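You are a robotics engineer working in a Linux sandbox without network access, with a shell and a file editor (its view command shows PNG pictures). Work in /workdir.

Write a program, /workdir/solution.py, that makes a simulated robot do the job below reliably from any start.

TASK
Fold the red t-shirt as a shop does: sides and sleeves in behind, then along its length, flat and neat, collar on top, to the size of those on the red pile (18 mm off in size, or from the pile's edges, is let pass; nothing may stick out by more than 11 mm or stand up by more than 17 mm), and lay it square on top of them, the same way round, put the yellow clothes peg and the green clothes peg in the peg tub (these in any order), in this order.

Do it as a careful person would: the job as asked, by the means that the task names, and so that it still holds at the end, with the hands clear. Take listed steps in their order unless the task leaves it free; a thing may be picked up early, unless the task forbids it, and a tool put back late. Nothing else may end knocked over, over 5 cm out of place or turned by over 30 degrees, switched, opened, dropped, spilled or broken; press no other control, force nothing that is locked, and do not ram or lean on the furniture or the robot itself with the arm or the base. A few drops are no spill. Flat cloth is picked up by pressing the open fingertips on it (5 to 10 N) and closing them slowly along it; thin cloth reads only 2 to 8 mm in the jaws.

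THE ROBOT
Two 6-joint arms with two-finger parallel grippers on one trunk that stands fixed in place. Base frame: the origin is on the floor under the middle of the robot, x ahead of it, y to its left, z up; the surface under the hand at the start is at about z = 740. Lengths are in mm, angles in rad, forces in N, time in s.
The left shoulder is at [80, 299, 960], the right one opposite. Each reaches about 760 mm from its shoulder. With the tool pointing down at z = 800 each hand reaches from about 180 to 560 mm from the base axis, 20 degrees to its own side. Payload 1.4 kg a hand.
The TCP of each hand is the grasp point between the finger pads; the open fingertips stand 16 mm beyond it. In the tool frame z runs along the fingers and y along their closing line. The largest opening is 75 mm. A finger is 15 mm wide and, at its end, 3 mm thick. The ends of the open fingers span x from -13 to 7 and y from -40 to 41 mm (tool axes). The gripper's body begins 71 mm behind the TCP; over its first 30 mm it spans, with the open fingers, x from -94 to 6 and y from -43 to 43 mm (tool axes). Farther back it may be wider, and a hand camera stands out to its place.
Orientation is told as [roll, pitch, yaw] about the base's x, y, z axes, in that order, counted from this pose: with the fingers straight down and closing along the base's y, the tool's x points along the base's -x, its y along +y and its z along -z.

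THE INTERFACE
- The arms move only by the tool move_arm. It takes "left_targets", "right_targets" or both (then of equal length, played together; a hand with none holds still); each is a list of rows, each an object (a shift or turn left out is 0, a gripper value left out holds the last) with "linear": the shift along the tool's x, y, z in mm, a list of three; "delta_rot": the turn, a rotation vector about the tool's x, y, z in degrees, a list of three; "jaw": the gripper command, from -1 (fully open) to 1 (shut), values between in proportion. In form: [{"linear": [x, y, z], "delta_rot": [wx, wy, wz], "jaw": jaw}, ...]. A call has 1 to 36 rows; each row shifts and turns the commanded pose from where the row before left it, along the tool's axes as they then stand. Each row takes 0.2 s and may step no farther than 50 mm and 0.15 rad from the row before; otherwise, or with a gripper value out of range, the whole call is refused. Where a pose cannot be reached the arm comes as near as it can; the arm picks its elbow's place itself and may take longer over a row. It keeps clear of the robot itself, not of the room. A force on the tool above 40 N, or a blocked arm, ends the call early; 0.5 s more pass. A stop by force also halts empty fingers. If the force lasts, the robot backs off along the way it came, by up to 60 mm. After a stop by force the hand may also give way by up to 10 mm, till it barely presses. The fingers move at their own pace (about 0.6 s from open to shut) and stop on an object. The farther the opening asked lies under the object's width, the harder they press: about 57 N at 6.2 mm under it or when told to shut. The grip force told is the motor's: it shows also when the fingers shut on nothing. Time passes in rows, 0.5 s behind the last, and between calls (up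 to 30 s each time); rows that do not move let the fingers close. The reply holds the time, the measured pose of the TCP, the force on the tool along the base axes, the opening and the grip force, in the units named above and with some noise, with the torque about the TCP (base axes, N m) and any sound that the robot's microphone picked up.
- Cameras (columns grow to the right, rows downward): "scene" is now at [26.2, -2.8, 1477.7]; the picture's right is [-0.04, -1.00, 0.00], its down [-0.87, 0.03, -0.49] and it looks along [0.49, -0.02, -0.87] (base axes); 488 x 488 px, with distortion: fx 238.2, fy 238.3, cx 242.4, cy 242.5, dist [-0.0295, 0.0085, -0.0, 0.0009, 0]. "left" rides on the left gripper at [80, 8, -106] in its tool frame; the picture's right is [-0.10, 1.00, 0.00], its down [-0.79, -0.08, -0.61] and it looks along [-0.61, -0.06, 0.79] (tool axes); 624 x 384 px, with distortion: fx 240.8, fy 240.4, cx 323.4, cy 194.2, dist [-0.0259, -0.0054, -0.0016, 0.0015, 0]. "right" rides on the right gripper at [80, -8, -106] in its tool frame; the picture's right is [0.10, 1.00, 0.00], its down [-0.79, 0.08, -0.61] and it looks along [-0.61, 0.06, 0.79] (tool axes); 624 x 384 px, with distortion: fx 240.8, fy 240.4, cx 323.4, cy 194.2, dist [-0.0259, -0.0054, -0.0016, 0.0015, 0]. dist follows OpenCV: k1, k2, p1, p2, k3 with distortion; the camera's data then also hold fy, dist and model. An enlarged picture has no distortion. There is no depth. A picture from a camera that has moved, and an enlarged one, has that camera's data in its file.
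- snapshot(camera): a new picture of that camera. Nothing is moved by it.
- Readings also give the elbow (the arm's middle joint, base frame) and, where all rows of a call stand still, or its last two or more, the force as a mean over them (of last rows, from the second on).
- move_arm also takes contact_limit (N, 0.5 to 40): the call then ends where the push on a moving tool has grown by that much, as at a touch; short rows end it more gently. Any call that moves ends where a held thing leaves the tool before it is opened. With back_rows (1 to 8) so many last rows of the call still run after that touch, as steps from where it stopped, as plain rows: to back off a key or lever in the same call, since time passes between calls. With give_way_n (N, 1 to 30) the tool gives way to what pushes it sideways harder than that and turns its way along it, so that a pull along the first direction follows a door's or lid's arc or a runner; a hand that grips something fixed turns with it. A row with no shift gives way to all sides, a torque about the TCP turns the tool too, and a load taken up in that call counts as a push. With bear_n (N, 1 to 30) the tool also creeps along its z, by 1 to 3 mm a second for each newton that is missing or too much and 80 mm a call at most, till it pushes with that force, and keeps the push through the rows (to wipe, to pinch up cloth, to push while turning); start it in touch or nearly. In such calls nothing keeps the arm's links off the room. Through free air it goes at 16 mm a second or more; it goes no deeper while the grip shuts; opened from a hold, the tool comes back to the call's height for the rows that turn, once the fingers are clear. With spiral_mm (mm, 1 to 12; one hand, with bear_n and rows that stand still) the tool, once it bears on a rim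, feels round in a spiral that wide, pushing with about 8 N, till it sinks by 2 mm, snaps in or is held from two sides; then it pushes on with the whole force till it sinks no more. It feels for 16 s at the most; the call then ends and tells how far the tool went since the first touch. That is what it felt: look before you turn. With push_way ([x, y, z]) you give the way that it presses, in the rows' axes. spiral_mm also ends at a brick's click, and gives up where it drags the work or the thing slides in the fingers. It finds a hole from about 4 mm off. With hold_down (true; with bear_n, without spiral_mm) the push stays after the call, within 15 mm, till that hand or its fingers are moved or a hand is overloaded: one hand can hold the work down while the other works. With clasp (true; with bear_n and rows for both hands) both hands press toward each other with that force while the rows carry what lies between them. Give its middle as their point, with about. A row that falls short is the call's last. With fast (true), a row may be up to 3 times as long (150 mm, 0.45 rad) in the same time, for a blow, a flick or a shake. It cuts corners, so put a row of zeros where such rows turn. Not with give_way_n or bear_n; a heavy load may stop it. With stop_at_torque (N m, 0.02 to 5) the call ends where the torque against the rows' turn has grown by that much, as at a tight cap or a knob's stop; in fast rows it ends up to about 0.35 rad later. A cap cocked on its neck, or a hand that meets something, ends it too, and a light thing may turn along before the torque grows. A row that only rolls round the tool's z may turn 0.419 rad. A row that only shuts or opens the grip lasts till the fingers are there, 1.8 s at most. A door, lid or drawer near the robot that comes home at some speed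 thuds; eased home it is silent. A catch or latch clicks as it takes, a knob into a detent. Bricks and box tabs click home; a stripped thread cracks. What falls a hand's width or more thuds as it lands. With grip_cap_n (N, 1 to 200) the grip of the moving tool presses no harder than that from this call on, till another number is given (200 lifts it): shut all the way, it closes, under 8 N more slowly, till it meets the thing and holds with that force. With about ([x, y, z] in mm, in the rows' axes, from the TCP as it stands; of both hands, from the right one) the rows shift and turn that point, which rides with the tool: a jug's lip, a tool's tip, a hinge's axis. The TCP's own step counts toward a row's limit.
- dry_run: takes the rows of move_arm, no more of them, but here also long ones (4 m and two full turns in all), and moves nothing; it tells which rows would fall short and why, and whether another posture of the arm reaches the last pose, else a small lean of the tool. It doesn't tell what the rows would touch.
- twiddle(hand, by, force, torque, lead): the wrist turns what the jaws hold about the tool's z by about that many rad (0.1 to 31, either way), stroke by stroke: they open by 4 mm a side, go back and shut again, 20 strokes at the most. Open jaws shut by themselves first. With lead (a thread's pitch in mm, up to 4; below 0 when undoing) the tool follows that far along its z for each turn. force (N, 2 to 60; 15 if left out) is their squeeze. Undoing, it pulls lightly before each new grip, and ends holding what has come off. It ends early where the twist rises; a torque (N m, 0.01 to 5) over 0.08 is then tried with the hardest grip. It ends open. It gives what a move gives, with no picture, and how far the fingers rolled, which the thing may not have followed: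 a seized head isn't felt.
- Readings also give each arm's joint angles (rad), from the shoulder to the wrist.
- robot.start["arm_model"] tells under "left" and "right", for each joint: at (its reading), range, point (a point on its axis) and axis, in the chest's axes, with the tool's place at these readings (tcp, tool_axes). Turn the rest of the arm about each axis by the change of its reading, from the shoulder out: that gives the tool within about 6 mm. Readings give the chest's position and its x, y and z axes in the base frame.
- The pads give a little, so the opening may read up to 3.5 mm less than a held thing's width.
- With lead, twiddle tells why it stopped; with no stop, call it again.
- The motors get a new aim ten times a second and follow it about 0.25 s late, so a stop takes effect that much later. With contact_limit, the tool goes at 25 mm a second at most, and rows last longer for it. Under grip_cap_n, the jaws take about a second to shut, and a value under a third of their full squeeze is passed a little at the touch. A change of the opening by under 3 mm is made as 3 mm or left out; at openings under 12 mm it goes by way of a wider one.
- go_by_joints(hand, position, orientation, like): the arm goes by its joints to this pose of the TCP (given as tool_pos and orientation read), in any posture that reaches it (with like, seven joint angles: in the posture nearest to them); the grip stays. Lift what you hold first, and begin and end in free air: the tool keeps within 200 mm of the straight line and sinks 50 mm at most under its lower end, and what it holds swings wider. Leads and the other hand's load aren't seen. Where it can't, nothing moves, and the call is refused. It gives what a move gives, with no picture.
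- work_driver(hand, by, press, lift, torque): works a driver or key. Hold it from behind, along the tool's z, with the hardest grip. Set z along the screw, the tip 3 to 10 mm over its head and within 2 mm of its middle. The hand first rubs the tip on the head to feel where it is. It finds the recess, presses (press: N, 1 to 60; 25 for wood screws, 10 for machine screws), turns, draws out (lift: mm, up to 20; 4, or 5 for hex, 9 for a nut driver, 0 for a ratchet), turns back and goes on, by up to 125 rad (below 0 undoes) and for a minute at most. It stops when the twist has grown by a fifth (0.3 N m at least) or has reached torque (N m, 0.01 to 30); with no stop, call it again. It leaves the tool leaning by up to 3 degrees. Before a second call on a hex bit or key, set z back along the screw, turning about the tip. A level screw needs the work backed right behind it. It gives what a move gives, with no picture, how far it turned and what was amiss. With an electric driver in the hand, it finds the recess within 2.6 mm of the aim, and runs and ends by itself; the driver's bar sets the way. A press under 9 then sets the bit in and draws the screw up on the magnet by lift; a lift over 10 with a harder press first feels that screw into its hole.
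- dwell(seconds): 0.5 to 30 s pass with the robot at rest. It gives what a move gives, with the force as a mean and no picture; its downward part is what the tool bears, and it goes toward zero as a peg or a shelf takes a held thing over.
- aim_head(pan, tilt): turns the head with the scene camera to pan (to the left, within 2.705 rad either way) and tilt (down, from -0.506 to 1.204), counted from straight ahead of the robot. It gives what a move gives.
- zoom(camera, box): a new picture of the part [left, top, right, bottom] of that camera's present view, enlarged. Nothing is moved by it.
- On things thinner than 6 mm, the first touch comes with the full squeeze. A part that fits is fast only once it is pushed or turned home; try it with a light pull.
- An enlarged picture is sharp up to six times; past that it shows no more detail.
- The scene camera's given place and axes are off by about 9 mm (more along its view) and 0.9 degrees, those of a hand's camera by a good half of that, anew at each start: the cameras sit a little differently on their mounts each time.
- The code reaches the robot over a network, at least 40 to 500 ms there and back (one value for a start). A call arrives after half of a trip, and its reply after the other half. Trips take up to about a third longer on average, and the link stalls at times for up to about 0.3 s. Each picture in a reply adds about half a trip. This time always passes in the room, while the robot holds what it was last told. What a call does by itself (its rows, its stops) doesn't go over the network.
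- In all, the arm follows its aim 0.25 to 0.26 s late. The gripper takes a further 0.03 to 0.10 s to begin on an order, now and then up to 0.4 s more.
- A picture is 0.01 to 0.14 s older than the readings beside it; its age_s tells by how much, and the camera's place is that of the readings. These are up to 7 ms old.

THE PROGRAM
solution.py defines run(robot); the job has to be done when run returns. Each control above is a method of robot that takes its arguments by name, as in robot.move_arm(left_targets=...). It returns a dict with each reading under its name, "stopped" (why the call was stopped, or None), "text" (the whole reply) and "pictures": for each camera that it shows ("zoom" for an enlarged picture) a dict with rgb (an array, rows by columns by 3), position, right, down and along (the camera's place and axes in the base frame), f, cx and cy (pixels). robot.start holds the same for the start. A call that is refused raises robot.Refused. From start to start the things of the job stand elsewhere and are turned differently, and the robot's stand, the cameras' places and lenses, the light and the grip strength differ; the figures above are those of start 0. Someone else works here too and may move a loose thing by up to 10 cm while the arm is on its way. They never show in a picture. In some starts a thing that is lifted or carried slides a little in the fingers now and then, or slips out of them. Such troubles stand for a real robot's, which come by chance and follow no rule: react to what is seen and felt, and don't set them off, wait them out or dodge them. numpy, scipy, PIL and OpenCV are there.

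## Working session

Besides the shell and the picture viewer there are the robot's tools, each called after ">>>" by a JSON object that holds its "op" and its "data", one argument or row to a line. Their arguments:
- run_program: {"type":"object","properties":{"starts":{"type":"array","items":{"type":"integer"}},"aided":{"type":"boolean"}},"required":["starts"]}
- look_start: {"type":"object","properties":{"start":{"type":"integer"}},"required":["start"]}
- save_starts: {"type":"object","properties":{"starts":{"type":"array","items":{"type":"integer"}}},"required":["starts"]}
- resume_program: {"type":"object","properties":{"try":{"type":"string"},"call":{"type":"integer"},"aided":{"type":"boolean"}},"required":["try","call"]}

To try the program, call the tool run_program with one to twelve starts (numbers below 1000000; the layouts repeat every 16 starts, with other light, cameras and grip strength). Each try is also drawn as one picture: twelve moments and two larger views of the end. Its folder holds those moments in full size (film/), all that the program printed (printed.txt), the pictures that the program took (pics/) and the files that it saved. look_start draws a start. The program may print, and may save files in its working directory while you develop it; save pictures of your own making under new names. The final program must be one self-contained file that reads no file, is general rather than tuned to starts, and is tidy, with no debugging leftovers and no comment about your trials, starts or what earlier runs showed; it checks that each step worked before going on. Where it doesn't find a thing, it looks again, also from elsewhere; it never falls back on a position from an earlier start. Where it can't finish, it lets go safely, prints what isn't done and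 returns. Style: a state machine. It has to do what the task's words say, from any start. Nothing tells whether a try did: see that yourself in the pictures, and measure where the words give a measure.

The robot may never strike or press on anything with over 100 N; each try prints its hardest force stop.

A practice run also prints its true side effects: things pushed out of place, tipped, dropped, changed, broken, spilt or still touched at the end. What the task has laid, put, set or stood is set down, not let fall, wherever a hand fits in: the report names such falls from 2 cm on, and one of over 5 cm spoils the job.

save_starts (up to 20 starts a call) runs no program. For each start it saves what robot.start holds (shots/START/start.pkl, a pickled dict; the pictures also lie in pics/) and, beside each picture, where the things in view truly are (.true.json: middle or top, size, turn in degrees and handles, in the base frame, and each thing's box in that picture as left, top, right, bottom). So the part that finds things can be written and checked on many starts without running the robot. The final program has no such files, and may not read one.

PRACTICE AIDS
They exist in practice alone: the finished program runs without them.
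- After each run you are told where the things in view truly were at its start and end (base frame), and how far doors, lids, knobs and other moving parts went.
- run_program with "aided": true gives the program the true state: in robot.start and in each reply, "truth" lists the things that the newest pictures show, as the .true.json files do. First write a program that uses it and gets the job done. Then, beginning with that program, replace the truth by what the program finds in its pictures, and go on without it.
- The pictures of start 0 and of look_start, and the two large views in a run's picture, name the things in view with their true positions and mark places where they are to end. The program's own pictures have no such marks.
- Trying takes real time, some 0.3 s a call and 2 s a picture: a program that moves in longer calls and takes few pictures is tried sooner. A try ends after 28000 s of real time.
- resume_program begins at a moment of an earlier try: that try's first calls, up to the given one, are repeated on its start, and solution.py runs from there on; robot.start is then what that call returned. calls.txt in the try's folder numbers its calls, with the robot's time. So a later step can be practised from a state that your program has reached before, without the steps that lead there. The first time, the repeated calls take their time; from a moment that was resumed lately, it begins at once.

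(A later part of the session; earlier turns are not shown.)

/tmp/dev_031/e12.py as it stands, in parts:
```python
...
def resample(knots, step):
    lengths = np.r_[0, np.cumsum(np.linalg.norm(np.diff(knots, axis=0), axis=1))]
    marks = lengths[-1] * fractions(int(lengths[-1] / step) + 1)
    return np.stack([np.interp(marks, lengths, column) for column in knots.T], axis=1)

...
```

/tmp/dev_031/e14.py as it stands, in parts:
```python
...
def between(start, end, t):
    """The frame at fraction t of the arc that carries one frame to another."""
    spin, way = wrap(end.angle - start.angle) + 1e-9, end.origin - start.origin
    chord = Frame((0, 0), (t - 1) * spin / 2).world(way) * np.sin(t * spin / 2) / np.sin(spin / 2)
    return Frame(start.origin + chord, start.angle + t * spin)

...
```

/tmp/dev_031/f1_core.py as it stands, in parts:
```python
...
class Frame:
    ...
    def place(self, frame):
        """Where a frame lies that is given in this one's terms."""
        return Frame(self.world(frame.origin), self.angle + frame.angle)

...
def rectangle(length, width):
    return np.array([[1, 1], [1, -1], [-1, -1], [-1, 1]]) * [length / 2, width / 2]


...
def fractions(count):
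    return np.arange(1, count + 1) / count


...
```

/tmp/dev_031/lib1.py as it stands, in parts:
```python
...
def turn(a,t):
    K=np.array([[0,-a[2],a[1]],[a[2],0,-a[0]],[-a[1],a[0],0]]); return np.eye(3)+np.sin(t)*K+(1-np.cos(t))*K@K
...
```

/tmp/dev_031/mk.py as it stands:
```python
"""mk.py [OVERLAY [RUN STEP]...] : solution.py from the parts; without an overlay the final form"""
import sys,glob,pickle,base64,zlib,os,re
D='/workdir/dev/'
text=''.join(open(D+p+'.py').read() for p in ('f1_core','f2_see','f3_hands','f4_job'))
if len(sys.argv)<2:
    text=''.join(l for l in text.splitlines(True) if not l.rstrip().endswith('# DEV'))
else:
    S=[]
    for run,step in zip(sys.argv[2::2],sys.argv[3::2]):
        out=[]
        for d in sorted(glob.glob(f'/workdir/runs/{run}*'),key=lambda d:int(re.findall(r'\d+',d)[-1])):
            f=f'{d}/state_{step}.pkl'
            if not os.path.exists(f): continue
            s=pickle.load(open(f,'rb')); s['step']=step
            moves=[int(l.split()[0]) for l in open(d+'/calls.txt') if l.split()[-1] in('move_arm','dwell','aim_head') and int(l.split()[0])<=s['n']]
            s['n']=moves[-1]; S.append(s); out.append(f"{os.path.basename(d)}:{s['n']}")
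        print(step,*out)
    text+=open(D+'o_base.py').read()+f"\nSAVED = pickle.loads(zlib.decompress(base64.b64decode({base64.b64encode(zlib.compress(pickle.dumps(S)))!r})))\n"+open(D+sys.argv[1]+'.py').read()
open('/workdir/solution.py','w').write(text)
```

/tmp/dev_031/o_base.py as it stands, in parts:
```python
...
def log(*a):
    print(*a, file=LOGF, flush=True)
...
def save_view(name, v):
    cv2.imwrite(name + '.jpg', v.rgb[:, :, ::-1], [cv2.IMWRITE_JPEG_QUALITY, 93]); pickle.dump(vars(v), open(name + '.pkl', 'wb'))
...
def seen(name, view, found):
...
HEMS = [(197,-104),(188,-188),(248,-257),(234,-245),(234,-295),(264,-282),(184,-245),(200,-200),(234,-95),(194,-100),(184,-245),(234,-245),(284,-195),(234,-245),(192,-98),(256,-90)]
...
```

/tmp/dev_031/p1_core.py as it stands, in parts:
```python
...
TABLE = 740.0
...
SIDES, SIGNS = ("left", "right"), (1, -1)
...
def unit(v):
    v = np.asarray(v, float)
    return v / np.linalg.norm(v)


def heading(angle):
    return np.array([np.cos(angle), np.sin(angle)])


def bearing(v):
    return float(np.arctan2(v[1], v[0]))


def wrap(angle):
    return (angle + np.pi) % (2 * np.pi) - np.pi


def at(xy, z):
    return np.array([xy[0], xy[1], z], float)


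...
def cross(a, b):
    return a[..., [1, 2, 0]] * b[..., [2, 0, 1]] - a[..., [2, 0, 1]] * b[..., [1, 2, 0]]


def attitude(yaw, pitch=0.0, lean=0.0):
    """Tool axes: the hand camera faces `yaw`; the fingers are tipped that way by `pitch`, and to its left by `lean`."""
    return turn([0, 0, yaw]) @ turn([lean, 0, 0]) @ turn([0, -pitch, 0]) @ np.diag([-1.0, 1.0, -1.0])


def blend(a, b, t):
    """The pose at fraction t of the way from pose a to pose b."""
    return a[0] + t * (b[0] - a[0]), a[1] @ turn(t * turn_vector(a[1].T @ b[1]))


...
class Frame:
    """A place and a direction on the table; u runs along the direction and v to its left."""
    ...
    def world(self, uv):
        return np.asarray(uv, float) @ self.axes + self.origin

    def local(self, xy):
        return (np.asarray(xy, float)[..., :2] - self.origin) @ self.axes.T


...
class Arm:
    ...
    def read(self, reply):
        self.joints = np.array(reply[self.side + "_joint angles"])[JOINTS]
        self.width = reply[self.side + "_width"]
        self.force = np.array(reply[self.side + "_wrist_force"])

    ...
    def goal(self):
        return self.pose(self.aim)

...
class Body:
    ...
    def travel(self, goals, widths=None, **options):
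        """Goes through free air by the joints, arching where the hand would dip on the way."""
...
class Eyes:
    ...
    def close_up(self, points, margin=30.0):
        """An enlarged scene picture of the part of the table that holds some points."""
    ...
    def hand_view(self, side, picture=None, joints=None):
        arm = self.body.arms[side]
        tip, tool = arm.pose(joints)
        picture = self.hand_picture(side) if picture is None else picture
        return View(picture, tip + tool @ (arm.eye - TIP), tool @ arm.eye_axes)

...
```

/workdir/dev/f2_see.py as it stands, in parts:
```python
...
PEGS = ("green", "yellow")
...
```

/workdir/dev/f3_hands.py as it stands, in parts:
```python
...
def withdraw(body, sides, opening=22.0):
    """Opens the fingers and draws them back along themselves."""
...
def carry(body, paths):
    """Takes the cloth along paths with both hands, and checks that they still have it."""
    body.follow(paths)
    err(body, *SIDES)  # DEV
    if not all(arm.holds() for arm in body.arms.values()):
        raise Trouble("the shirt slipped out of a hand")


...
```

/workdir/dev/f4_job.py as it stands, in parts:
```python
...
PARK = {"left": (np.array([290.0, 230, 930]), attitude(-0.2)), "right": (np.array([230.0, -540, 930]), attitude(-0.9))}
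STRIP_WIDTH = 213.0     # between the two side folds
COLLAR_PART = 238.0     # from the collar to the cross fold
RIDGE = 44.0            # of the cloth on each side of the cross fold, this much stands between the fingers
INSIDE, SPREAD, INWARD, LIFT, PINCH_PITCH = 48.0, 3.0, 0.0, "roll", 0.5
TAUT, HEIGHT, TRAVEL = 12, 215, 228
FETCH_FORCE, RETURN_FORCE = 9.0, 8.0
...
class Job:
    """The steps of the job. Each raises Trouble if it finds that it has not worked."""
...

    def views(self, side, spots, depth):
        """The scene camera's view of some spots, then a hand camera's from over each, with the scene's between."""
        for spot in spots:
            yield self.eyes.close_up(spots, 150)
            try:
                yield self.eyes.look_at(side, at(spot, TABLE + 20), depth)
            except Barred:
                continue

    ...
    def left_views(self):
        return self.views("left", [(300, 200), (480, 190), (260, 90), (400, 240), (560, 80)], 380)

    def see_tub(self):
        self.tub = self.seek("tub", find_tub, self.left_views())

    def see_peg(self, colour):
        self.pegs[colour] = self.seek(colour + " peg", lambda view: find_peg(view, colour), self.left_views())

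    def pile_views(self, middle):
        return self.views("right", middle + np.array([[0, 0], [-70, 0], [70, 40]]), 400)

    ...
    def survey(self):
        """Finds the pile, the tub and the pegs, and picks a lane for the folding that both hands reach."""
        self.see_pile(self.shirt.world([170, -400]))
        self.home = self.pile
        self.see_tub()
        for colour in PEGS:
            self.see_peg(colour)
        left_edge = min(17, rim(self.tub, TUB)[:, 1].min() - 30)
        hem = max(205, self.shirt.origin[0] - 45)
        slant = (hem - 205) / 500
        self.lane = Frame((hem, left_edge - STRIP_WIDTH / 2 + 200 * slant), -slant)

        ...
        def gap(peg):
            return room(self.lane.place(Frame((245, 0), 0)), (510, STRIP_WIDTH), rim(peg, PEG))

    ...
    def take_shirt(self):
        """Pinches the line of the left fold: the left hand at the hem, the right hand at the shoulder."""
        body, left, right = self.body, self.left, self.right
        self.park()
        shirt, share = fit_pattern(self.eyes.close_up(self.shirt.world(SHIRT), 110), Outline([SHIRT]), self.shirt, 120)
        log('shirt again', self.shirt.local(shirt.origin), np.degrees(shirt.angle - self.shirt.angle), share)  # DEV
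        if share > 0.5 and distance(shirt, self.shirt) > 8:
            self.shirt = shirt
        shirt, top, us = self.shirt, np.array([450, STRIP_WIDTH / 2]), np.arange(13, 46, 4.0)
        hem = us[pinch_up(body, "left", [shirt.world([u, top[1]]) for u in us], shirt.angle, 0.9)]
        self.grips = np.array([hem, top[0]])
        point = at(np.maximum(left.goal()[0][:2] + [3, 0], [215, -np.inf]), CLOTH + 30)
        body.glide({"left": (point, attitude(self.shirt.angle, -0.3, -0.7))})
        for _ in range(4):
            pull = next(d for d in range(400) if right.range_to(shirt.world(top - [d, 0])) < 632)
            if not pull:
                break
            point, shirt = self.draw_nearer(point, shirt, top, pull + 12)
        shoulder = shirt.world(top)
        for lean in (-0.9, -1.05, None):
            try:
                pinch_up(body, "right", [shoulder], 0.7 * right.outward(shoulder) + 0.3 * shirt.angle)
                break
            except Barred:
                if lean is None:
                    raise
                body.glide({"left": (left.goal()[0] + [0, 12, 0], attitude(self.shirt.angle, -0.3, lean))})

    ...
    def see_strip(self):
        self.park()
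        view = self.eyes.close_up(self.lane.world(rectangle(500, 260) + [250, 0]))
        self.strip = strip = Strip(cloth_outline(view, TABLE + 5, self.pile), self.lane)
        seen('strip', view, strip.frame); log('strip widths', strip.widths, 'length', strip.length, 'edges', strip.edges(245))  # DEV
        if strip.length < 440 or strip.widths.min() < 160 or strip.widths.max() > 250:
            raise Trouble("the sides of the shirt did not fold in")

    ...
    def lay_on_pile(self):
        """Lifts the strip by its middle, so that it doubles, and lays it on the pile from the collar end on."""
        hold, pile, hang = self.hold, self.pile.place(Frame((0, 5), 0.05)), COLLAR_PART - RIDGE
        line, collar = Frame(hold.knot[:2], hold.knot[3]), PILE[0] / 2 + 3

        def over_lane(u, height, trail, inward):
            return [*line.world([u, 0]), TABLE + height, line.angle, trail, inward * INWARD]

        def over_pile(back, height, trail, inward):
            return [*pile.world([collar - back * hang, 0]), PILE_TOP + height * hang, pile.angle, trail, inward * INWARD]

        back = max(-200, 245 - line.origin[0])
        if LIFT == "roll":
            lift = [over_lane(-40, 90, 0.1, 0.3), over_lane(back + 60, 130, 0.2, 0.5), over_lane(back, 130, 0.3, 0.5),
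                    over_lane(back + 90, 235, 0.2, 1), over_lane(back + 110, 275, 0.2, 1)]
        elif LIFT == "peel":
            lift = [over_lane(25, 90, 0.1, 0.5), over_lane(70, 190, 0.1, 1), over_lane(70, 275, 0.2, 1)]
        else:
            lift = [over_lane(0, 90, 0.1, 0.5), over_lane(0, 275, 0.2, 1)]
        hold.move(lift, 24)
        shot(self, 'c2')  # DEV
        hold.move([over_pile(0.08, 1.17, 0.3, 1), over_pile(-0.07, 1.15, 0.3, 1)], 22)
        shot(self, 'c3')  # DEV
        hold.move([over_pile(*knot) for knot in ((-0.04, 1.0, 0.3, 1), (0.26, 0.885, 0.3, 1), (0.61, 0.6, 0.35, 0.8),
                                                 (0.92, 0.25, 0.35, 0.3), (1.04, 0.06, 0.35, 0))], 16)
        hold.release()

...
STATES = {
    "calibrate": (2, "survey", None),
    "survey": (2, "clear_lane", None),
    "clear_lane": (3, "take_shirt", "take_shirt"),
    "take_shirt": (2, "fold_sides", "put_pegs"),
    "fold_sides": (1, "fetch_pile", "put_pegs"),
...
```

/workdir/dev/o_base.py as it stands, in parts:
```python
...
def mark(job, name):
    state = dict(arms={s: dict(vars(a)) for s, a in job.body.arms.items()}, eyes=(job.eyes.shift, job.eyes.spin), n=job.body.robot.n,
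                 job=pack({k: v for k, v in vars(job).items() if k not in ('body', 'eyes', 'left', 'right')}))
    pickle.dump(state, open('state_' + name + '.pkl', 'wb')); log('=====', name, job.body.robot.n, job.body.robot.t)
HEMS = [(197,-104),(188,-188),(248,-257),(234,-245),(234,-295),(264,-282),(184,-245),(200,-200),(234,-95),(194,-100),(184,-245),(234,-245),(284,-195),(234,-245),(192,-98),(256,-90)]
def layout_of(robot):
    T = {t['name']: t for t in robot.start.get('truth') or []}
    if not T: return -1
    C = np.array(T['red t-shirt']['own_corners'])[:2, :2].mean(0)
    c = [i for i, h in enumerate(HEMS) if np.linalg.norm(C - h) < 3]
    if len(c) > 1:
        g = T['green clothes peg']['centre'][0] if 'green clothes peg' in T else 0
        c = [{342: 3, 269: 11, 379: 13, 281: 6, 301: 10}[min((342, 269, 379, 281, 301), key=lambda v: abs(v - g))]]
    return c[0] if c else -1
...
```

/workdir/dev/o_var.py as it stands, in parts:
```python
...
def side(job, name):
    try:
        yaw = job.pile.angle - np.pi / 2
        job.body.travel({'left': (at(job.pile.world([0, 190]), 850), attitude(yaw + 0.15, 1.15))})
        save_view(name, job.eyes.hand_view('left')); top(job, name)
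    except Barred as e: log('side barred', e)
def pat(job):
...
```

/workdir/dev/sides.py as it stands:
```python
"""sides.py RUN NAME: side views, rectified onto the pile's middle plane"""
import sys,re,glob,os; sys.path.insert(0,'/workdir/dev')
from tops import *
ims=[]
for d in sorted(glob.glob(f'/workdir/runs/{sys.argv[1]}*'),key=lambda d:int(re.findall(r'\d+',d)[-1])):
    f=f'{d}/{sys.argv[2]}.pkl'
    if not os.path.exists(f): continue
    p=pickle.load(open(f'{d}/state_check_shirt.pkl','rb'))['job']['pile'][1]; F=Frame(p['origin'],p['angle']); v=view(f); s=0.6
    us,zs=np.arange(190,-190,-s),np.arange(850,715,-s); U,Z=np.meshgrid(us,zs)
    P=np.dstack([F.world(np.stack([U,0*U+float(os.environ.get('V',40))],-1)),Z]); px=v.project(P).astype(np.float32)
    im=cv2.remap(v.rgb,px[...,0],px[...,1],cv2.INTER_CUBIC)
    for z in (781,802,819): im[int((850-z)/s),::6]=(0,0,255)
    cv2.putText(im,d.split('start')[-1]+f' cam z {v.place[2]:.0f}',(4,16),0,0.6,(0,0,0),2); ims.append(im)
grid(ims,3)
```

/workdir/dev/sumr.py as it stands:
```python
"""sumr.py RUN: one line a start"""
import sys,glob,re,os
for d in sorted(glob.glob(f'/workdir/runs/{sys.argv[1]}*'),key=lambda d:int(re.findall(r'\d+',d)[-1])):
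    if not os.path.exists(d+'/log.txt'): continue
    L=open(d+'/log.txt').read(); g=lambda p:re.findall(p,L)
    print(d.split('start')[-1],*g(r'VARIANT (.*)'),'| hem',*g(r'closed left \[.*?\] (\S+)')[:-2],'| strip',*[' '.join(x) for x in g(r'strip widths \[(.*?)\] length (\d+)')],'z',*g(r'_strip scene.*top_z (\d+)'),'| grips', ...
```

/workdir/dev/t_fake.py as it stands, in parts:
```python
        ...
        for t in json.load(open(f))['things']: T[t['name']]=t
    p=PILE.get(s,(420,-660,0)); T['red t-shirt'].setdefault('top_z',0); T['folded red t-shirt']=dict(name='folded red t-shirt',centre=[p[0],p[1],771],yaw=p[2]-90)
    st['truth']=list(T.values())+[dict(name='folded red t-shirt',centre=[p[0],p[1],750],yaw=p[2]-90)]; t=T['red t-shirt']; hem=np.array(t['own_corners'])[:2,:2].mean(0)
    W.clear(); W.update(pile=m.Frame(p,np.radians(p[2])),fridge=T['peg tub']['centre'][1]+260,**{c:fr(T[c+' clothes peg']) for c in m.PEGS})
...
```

View /tmp/a.png

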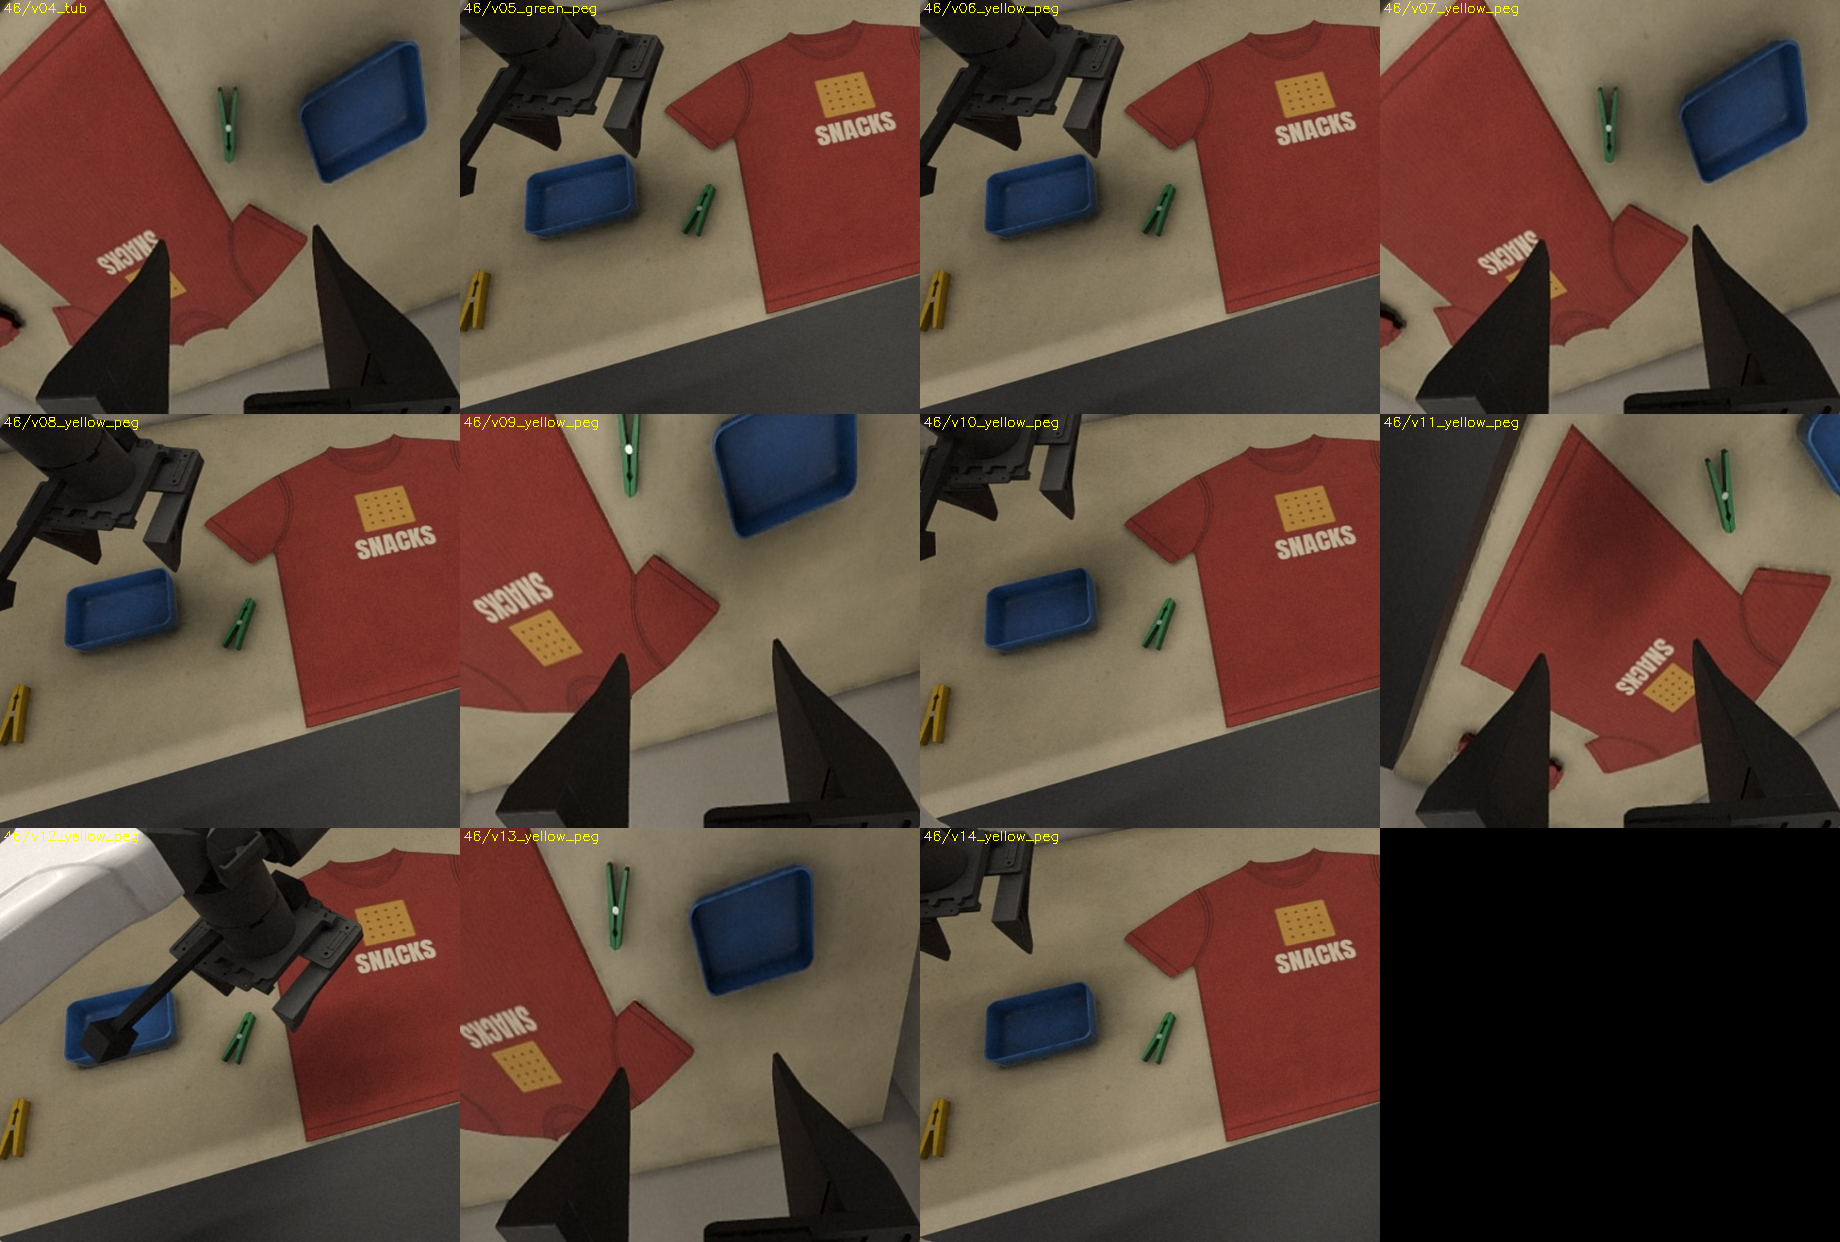

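```bash
cd /workdir; python3 dev/sumr.py 031 | cut -c1-170; for d in runs/031_start* runs/032_start*; do echo -n "${d##*/} "; grep -h -o -E "_strip scene.*" $d/log.txt | sed 's/_strip scene//' | cut -c1-150; done | grep neck; grep -h misfit runs/03[012]*/log.txt | python3 -c "
import sys,re,numpy as np
print(sorted(round(np.median([float(x) for x in re.findall(r'\[(.*?)\]',l)[0].split()]),1) for l in sys.stdin))"
```

```text
0 0 48.0 roll 0.3 | hem 5.1 | strip 200.8 197.3 489 z 761 | grips 6.7, 7.7 6.6, 6.4 | top 816 |
1 1 48.0 peel 0.3 | hem 3.1 | strip 196.8 201.4 486 z 768 | grips 7.0, 6.0 6.8, 6.5 | top 821 |
2 2 48.0 straight 0.3 | hem 1.9 | strip 182.1 219.8 504 z 777 | grips 5.6, 6.5 5.9, 8.7 | top 829 |
3 3 48.0 roll 0.0 | hem 5.2 | strip 197.4 203.  489 z 763 | grips 8.1, 5.2 6.7, 6.7 | top 815 |
4 4 48.0 peel 0.0 | hem | strip z | grips | top | take_shirt the left hand cannot get at t take_shirt the left hand cannot get at t
5 5 48.0 straight 0.0 | hem 0.0 3.4 | strip 211.5 188.8 489 z 766 | grips 6.6, 5.1 8.2, 6.6 | top 815 |
6 6 48.0 roll 0.3 | hem 4.2 | strip 203.6 204.7 493 z 763 | grips 6.6, 6.5 6.6, 6.6 | top 818 |
7 7 48.0 peel 0.3 | hem 4.4 | strip 196.8 198.7 490 z 761 | grips 6.3, 5.2 7.8, 6.7 | top 824 | put_pegs stopped in row 5 (left hand): t put_pegs the yellow peg is out of
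8 8 48.0 straight 0.3 | hem 5.9 | strip 210.6 204.6 484 z 769 | grips 7.1, 7.1 6.9, 8.4 | top 817 |
9 9 48.0 roll 0.0 | hem 4.9 | strip 200.  193.1 490 z 765 | grips 6.5, 7.1 6.6, 6.8 | top 819 |
12 12 48.0 peel 0.0 | hem 5.7 | strip 204.8 183.7 490 z 768 | grips 6.2, 7.3 6.8, 6.8 | top 822 | return_pile the pile does not go back to
15 15 48.0 straight 0.0 | hem 4.4 | strip 197.9 194.2 490 z 761 | grips 6.4, 6.4 6.9, 6.4 | top 818 | put_pegs the yellow peg is not in the fi
031_start0  [217.8 -85.4] 0.7 top_z 761.0 neck [473, 5, 742] own [[-2, 49, 742], [0, -22, 741], [383, 65, 741], [382, -60, 748]]
031_start1  [215.  -86.7] 0.3 top_z 768.0 neck [470, 7, 742] own [[-8, 56, 742], [3, -48, 742], [382, 57, 741], [382, -55, 755]]
031_start12  [250.3 -64.7] -4.1 top_z 768.0 neck [474, -3, 742] own [[-4, 69, 742], [-1, -47, 741], [377, 86, 741], [387, -50, 745]]
031_start15  [209.6 -86.5] -0.0 top_z 761.0 neck [474, 8, 742] own [[-3, 28, 742], [4, -22, 742], [383, 69, 741], [389, -64, 753]]
031_start2  [216.5 -73.3] -3.4 top_z 777.0 neck [482, 21, 742] own [[12, 20, 742], [49, 14, 742], [393, 36, 741], [389, -42, 753]]
031_start3  [212.5 -84.7] 0.0 top_z 763.0 neck [473, 9, 742] own [[-1, 47, 742], [8, -29, 742], [394, 56, 741], [389, -49, 746]]
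031_start4 031_start5  [245.1 -95. ] -3.4 top_z 766.0 neck [473, 5, 742] own [[13, 125, 743], [10, -47, 729], [380, 75, 741], [374, -50, 745]]
031_start6  [209.9 -92.1] 0.5 top_z 763.0 neck [477, 7, 742] own [[5, 40, 742], [5, -32, 742], [391, 53, 741], [390, -50, 748]]
031_start7  [211.7 -86.2] 0.2 top_z 761.0 neck [474, 8, 742] own [[-4, 44, 742], [2, -20, 741], [389, 59, 741], [383, -59, 746]]
031_start8  [217.9 -88.9] 1.2 top_z 769.0 neck [471, 14, 742] own [[-1, 53, 742], [0, -40, 742], [382, 43, 741], [379, -45, 753]]
031_start9  [217.1 -87.9] 0.2 top_z 765.0 neck [474, 4, 742] own [[-3, 41, 742], [0, -30, 742], [380, 65, 741], [382, -59, 751]]
032_start32  [211.3 -87.9] -0.9 top_z 769.0 neck [477, 6, 742] own [[-1, 42, 742], [13, -59, 741], [383, 41, 741], [390, -41, 747]]
032_start33  [206.5 -97.4] 1.0 top_z 769.0 neck [475, 5, 742] own [[3, 42, 742], [0, -39, 741], [385, 38, 741], [391, -42, 746]]
032_start34  [214.2 -91.9] 1.3 top_z 769.0 neck [473, -6, 742] own [[0, 54, 742], [-4, -47, 742], [397, 9, 741], [386, -53, 758]]
032_start37  [ 250.6 -115.1] -2.0 top_z 766.0 neck [473, 17, 742] own [[-12, 73, 738], [9, -87, 741], [391, 38, 741], [367, -47, 748]]
032_start38  [207.7 -87.1] -0.3 top_z 769.0 neck [479, 5, 742] own [[3, 45, 742], [13, -57, 742], [383, 56, 741], [388, -46, 752]]
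032_start40  [213.5 -85.5] -1.0 top_z 763.0 neck [474, -2, 742] own [[-1, 44, 742], [2, -38, 742], [372, 60, 741], [386, -43, 746]]
032_start43  [212.9 -92.8] 0.1 top_z 765.0 neck [477, 15, 742] own [[-5, 53, 742], [4, -53, 742], [393, 25, 741], [380, -48, 755]]
032_start44  [250.6 -73.2] -5.3 top_z 763.0 neck [473, 9, 742] own [[-2, 47, 742], [4, -32, 742], [377, 46, 741], [389, -45, 756]]
032_start45  [221.9 -87. ] 0.7 top_z 766.0 neck [470, -2, 742] own [[0, 46, 742], [0, -34, 742], [383, -29, 741], [378, -53, 752]]
032_start46 032_start52  [ 213.3 -122.6] -0.6 top_z 767.0 neck [474, 13, 742] own [[2, 48, 742], [5, -34, 741], [389, 32, 741], [385, -43, 746]]
032_start58  [208.3 -92.8] -0.2 top_z 764.0 neck [476, 6, 742] own [[0, 52, 742], [10, -28, 742], [397, 44, 741], [385, -36, 747]]
[np.float64(2.9), np.float64(3.0), np.float64(3.2), np.float64(3.3), np.float64(3.4), np.float64(3.4), np.float64(3.4), np.float64(3.4), np.float64(3.4), np.float64(3.6), np.float64(3.6), np.float64(3.6), np.float64(3.7), np.float64(3.7), np.float64(3.8), np.float64(3.9), np.float64(4.0), np.float64(4.2), np.float64(4.2), np.float64(4.2), np.float64(4.2), np.float64(4.2), np.float64(4.2), np.float64(4.3), np.float64(4.3), np.float64(4.3), np.float64(4.3), np.float64(4.4), np.float64(4.4), np.float64(4.4), np.float64(4.4), np.float64(4.6), np.float64(4.6), np.float64(4.7), np.float64(5.0), np.float64(5.2)]
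```

```bash
cd /workdir/dev; python3 - <<'E'
def sub(f,a,b):
    t=open(f).read(); assert t.count(a)==1,(f,a,t.count(a)); open(f,'w').write(t.replace(a,b))
sub('f4_job.py','STRIP_WIDTH = 213.0 ','STRIP_WIDTH = 208.0 ')
sub('f4_job.py','COLLAR_PART = 238.0 ','COLLAR_PART = 242.0 ')
sub('f4_job.py','48.0, 3.0, 0.0, "roll", 0.5\nTAUT, HEIGHT, TRAVEL = 12, 215, 228','48.0, 3.0, 0.3, "roll", 0.5\nTAUT, HEIGHT, TRAVEL = 14, 213, 214')
sub('f4_job.py','Frame((0, 5), 0.05)','Frame((0, 4), 0.03)')
sub('f4_job.py','(0.92, 0.25, 0.35, 0.3), (1.04, 0.06, 0.35, 0))','(0.91, 0.25, 0.35, 0.3), (1.02, 0.06, 0.35, 0))')
sub('f4_job.py','''        self.grips = np.array([hem, top[0]])
''','''        self.grips, self.ridge = np.array([hem, top[0]]), left.goal()[1].T @ at(heading(shirt.angle), 0)
''')
sub('f4_job.py','''    def views(self, side, spots, depth):
        """The scene camera's view of some spots, then a hand camera's from over each, with the scene's between."""
        for spot in spots:
            yield self.eyes.close_up(spots, 150)''','''    def views(self, side, spots, depth, margin):
        """The scene camera's view of some spots, then a hand camera's from over each, with the scene's between."""
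        for spot in spots:
            yield self.eyes.close_up(spots, margin)''')
sub('f4_job.py','''        return self.views("left", [(300, 200), (480, 190), (260, 90), (400, 240), (560, 80)], 380)''',
'''        side = 240 if self.tub is None else max(240, self.tub.origin[1] + 40)
        return self.views("left", [(300, 200), (480, 190), (260, 90), (330, side), (560, 80)], 380, 190)''')
sub('f4_job.py','[70, 40]]), 400)','[70, 40]]), 400, 150)')
sub('f4_job.py','''        self.see_tub()
        for colour in PEGS:
            self.see_peg(colour)
        left_edge''','''        self.see_tub()
        left_edge''')
sub('f4_job.py','"""Finds the pile, the tub and the pegs, and picks','"""Finds the pile and the tub, and picks')
sub('f4_job.py','''        for colour in PEGS:
            if gap(self.pegs[colour]) > 16:''','''        for colour in PEGS:
            self.see_peg(colour)
        for colour in PEGS:
            if gap(self.pegs[colour]) > 16:''')
sub('o_base.py',"log('=====', name, job.body.robot.n, job.body.robot.t)","log('=====', name, job.body.robot.n, job.body.robot.t, 'wall', int(time.time()) % 100000)")
sub('o_base.py',"[{342: 3, 269: 11, 379: 13, 281: 6, 301: 10}[min((342, 269, 379, 281, 301), key=lambda v: abs(v - g))]]","[{342: 3, 269: 11, 379: 13, 281: 6, 301: 10}[min((342, 269, 379, 281, 301), key=lambda v: abs(v - g))]]")
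E
cat > o_cyc.py <<'E'

def aligned(tool, inside, way):
    axis = cross(tool @ inside, way)
    return turn(axis * np.arcsin(np.linalg.norm(axis)) / (np.linalg.norm(axis) + 1e-9)) @ tool
def cycle(self, kind):
    body, lane, span, middle = self.body, self.lane, np.ptp(self.grips), self.grips.mean()
    starts = {side: arm.goal() for side, arm in body.arms.items()}
    line = starts["right"][0] - starts["left"][0]
    taut, along = span + TAUT, at(heading(lane.angle), 0)
    turn_at, height, run = STRIP_WIDTH / 2 - 7 - TRAVEL, HEIGHT, 230.0
    TOPZ, SLOPE = 416, 0.07
    top = at(lane.world([middle, turn_at + run]), TABLE + TOPZ)
    def hands(left, right, neutral):
        tool = attitude(lane.angle, *left)
        if neutral: tool = aligned(tool, self.ridge, along)
        return {"left": (top, tool), "right": (top, attitude(lane.angle + right[0], *right[1:]))}
    def sweep(count, first, last, place):
        paths = {side: [] for side in SIDES}
        for t in fractions(count):
            centre, direction, length = place(t)
            for side, sign in zip(SIDES, SIGNS):
                paths[side].append((centre - sign * length / 2 * unit(direction), blend(first[side], last[side], t)[1]))
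        carry(body, paths)
    def lift(t):
        early, centre = min(1, 2 * t), starts["left"][0] + line / 2
        direction = at(heading(bearing(line) + t * wrap(lane.angle - bearing(line))), (1 - early) * line[2] / span + early * SLOPE)
        return (centre + (top - centre) * [t, t, min(1, 1.3 * t)], direction, np.interp(t, [0, 1], [np.linalg.norm(line), taut]))
    # out of the right hand, out of the left hand, height
    if kind in 'AC': K = [(230, 230, TOPZ), (215, 215, 395), (195, 195, 382), (115, 115, 325), (0, 0, height)]
    else: K = [(230, 230, TOPZ), (225, 230, 395), (210, 220, 382), (125, 165, 325), (65, 110, 275), (15, 40, 232), (-55, -55, height), (-20, -20, height), (0, 0, height)]
    rows = resample(K, 34)
    def lay_side(t):
        r, l, z = rows[int(round(t * len(rows))) - 1]
        return at(lane.world([middle, turn_at + (r + l) / 2]), TABLE + z), at(heading(lane.angle + (r - l) / taut), SLOPE * np.clip((z - 290) / 105, 0, 1)), taut
    def lay_front(t):
        z = TABLE + 13 + (1 - t) * (height - 13) + 10 * np.sin(np.pi * t)
        return at(lane.world([middle, turn_at + t * TRAVEL]), z), along, np.interp(t, [0.8, 1], [taut, span + 5])
    high, low = hands((0, -0.7), (0.3, 0.5), kind != 'A'), hands((-0.1, -0.95), (0.15, 0.5), kind != 'A')
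    sweep(15, starts, high, lift)
    sweep(len(rows), high, low, lay_side)
    sweep(13, low, hands((-0.4, -0.3), (0.3, 0.55, -0.2), False), lay_front)
def fold_sides(self):
    for i, kind in enumerate(self.order):
        cycle(self, kind)
        save_view(f'cyc{i}{kind}', self.eyes.close_up(self.lane.world(rectangle(500, 260) + [250, 0])))
        t = self.body.robot.seen.get('red t-shirt')
        if t and 'own_corners' in t:
            f = lambda p: np.r_[self.lane.local(self.shirt0.world(self.true0.local(np.array(p)))), p[2]].round().astype(int).tolist()
            log('CYCLE', i, kind, [f(p) for p in t['own_corners']], f(t['neck']) if t.get('neck') else None)
    withdraw(self.body, SIDES)
    self.see_strip()
Job.fold_sides = fold_sides
ORDER = [2, 4, 5, 12, 8, 1, 0, 6, 14, 9, 7, 3, 10, 11, 13, 15]
def setup(job):
    v = ORDER.index(job.lay) if job.lay in ORDER else 0
    job.order = ['ACE', 'CEA', 'EAC', 'AEC', 'CAE', 'ECA'][v % 6]
    globals().update(INWARD=[0.3, 0.42][v % 2], LIFT=['roll', 'straight'][v // 2 % 2])
    STATES['check_shirt'] = (1, None, None)
    log('VARIANT', job.lay, job.order, INWARD, LIFT)
def top(job, name):
    t = job.body.robot.seen.get('red t-shirt'); log('TOP', name, t and t['top_z'])
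def after(job, state):
    if state == 'check_shirt':
        log('TRUTH', job.body.robot.seen.get('red t-shirt'), job.body.robot.piles)
        try:
            job.body.travel({'left': (at(job.pile.world([0, 190]), 850), attitude(job.pile.angle - np.pi / 2 + 0.15, 1.15))})
            save_view('side1', job.eyes.hand_view('left'))
        except Barred as e: log('side barred', e)
E
python3 - <<'E'
t=open('/workdir/dev/o_base.py').read()
t=t.replace("HEMS = [(197,-104),(188,-188),(248,-257),(234,-245),(234,-295),(264,-282),(184,-245),(200,-200),(234,-95),(194,-100),(184,-245),(234,-245),(284,-195),(234,-245),(192,-98),(256,-90)]","HEMS = [(197,-104),(188,-188),(248,-257),(234,-245),(234,-295),(264,-282),(184,-245),(200,-200),(234,-95),(194,-100),(184,-245),(234,-245),(284,-195),(234,-245),(192,-98),(256,-90)]")
t=t.replace("    if len(c) > 1:\n","    if set(c) == {9, 14}: return min(c, key=lambda i: np.linalg.norm(C - HEMS[i]))\n    if len(c) > 1:\n")
open('/workdir/dev/o_base.py','w').write(t)
E
cd ..; python3 dev/mk.py o_cyc; cd dev; python3 t_fake.py 0 1 2 3 4 5 6 7 8 9 12 14 2>&1 | tail -50; grep -E "VARIANT|barred" /tmp/f/log.txt; sed -n '/===== fold_sides/,/===== fetch/p' /tmp/f/log.txt | grep -E "^(left|right) at|CYCLE" | head -42
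```

```text
0
t 139.30000000000055 undone ['green', 'yellow', 'pile']
1
t 139.90000000000055 undone ['green', 'yellow', 'pile']
2
t 157.19999999999968 undone ['green', 'yellow', 'pile']
3
t 153.89999999999984 undone ['green', 'yellow', 'pile']
4
t 143.60000000000034 undone ['green', 'yellow', 'pile']
5
t 158.79999999999959 undone ['green', 'yellow', 'pile']
6
t 140.1000000000005 undone ['green', 'yellow', 'pile']
7
t 151.69999999999996 undone ['green', 'yellow', 'pile']
8
t 139.70000000000053 undone ['green', 'yellow', 'pile']
9
t 142.1000000000004 undone ['green', 'yellow', 'pile']
12
t 156.7999999999997 undone ['green', 'yellow', 'pile']
14
t 140.70000000000047 undone ['green', 'yellow', 'pile']
VARIANT 0 ACE 0.3 straight
VARIANT 1 ECA 0.42 roll
VARIANT 2 ACE 0.3 roll
VARIANT 3 ECA 0.42 straight
VARIANT 4 CEA 0.42 roll
VARIANT 5 EAC 0.3 straight
VARIANT 6 CEA 0.42 straight
VARIANT 7 CAE 0.3 straight
VARIANT 8 CAE 0.3 roll
VARIANT 9 AEC 0.42 roll
VARIANT 12 AEC 0.42 straight
VARIANT 14 EAC 0.3 roll
left at [ 211.4   26.1 1140.3] err [-0.1  0.1  0. ] w 6.5 tool z [ -0.  -64.4 -76.5]
right at [ 661.3   25.9 1171.6] err [-0.1 -0.1 -0.1] w 6.5 tool z [ 91.   38.7 -14.8]
left at [ 210.9 -203.8  953.1] err [-0.1  0.1  0. ] w 6.5 tool z [-10.  -80.9 -57.9]
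right at [ 661.9 -204.   953. ] err [-0.1 -0.  -0. ] w 6.5 tool z [ 63.3   9.7 -76.8]
left at [215.4  10.  753.2] err [-0.   0.   0.1] w 6.5 tool z [-38.9 -27.2 -88. ]
right at [657.3   9.9 753. ] err [-0.1 -0.   0. ] w 6.5 tool z [ 73.2   8.7 -67.6]
CYCLE 0 A [[-8, 165, 742], [-8, -199, 743], [379, -291, 742], [379, 257, 742]] [476, -17, 742]
left at [ 211.4   26.1 1140.3] err [-0.1  0.1  0.1] w 6.5 tool z [-32.3 -78.3 -53.2]
right at [ 661.3   25.9 1171.6] err [-0.1 -0.1 -0.1] w 6.5 tool z [ 91.   38.7 -14.8]
left at [ 210.9 -203.8  953.1] err [-0.1  0.1  0.1] w 6.5 tool z [-43.5 -73.2 -52.4]
right at [ 661.9 -204.   953. ] err [-0.1 -0.  -0. ] w 6.5 tool z [ 63.3   9.7 -76.8]
left at [215.4  10.  753.2] err [-0.   0.   0.1] w 6.5 tool z [-38.9 -27.2 -88. ]
right at [657.3   9.9 753. ] err [-0.1 -0.   0. ] w 6.5 tool z [ 73.2   8.7 -67.6]
CYCLE 1 C [[-8, 165, 742], [-8, -199, 743], [379, -291, 742], [379, 257, 742]] [476, -17, 742]
left at [ 211.4   26.1 1140.3] err [-0.1  0.1  0.1] w 6.5 tool z [-32.3 -78.3 -53.2]
right at [ 661.3   25.9 1171.6] err [-0.1 -0.1 -0.1] w 6.5 tool z [ 91.   38.7 -14.8]
left at [ 210.9 -203.8  953.1] err [-0.1  0.1  0.1] w 6.5 tool z [-43.5 -73.2 -52.4]
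right at [ 661.9 -204.   953. ] err [-0.1 -0.  -0. ] w 6.5 tool z [ 63.3   9.7 -76.8]
left at [215.4  10.  753.2] err [-0.   0.   0.1] w 6.5 tool z [-38.9 -27.2 -88. ]
right at [657.3   9.9 753. ] err [-0.1 -0.   0. ] w 6.5 tool z [ 73.2   8.7 -67.6]
CYCLE 2 E [[-8, 165, 742], [-8, -199, 743], [379, -291, 742], [379, 257, 742]] [476, -17, 742]
left at [ 215.5   26.3 1140.5] err [0.  0.2 0.1] w 6.5 tool z [-25.  -73.4 -63.1]
right at [ 661.2   25.9 1171.6] err [-0.1 -0.1 -0. ] w 6.5 tool z [ 91.   38.7 -14.7]
left at [ 215.1 -203.6  953.3] err [0.  0.2 0.2] w 6.5 tool z [-47.9 -71.4 -51. ]
right at [ 661.9 -204.   953.1] err [-0. -0.  0.] w 6.5 tool z [ 63.3   9.7 -76.8]
left at [219.5  10.2 753.4] err [-0.   0.1  0.2] w 6.5 tool z [-38.9 -27.2 -88. ]
right at [657.3   9.9 753.1] err [-0.1 -0.1  0.1] w 6.5 tool z [ 73.2   8.7 -67.6]
CYCLE 0 E [[-19, 81, 742], [-14, -284, 743], [373, -371, 742], [366, 178, 742]] [467, -95, 742]
left at [ 215.5   26.3 1140.5] err [0.  0.2 0.1] w 6.5 tool z [-25.  -73.4 -63.1]
right at [ 661.2   25.9 1171.6] err [-0.1 -0.1 -0. ] w 6.5 tool z [ 91.   38.7 -14.7]
left at [ 215.1 -203.6  953.3] err [0.  0.2 0.2] w 6.5 tool z [-47.9 -71.4 -51. ]
right at [ 661.9 -204.   953.1] err [-0. -0.  0.] w 6.5 tool z [ 63.3   9.7 -76.8]
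left at [219.5  10.2 753.4] err [-0.   0.1  0.2] w 6.5 tool z [-38.9 -27.2 -88. ]
right at [657.3   9.9 753.1] err [-0.1 -0.1  0.1] w 6.5 tool z [ 73.2   8.7 -67.6]
CYCLE 1 C [[-19, 81, 742], [-14, -284, 743], [373, -371, 742], [366, 178, 742]] [467, -95, 742]
left at [ 215.5   26.2 1140.6] err [-0.   0.1  0.1] w 6.5 tool z [  0.  -64.4 -76.5]
right at [ 661.2   25.9 1171.6] err [-0.1 -0.1 -0. ] w 6.5 tool z [ 91.   38.7 -14.7]
left at [ 214.9 -203.6  953.3] err [-0.   0.2  0.2] w 6.5 tool z [-10.  -80.9 -57.9]
right at [ 661.9 -204.   953.1] err [-0. -0.  0.] w 6.5 tool z [ 63.3   9.7 -76.8]
left at [219.5  10.2 753.4] err [-0.   0.1  0.2] w 6.5 tool z [-38.9 -27.2 -88. ]
right at [657.3   9.9 753.1] err [-0.1 -0.1  0.1] w 6.5 tool z [ 73.2   8.7 -67.6]
CYCLE 2 A [[-19, 81, 742], [-14, -284, 743], [373, -371, 742], [366, 178, 742]] [467, -95, 742]
```

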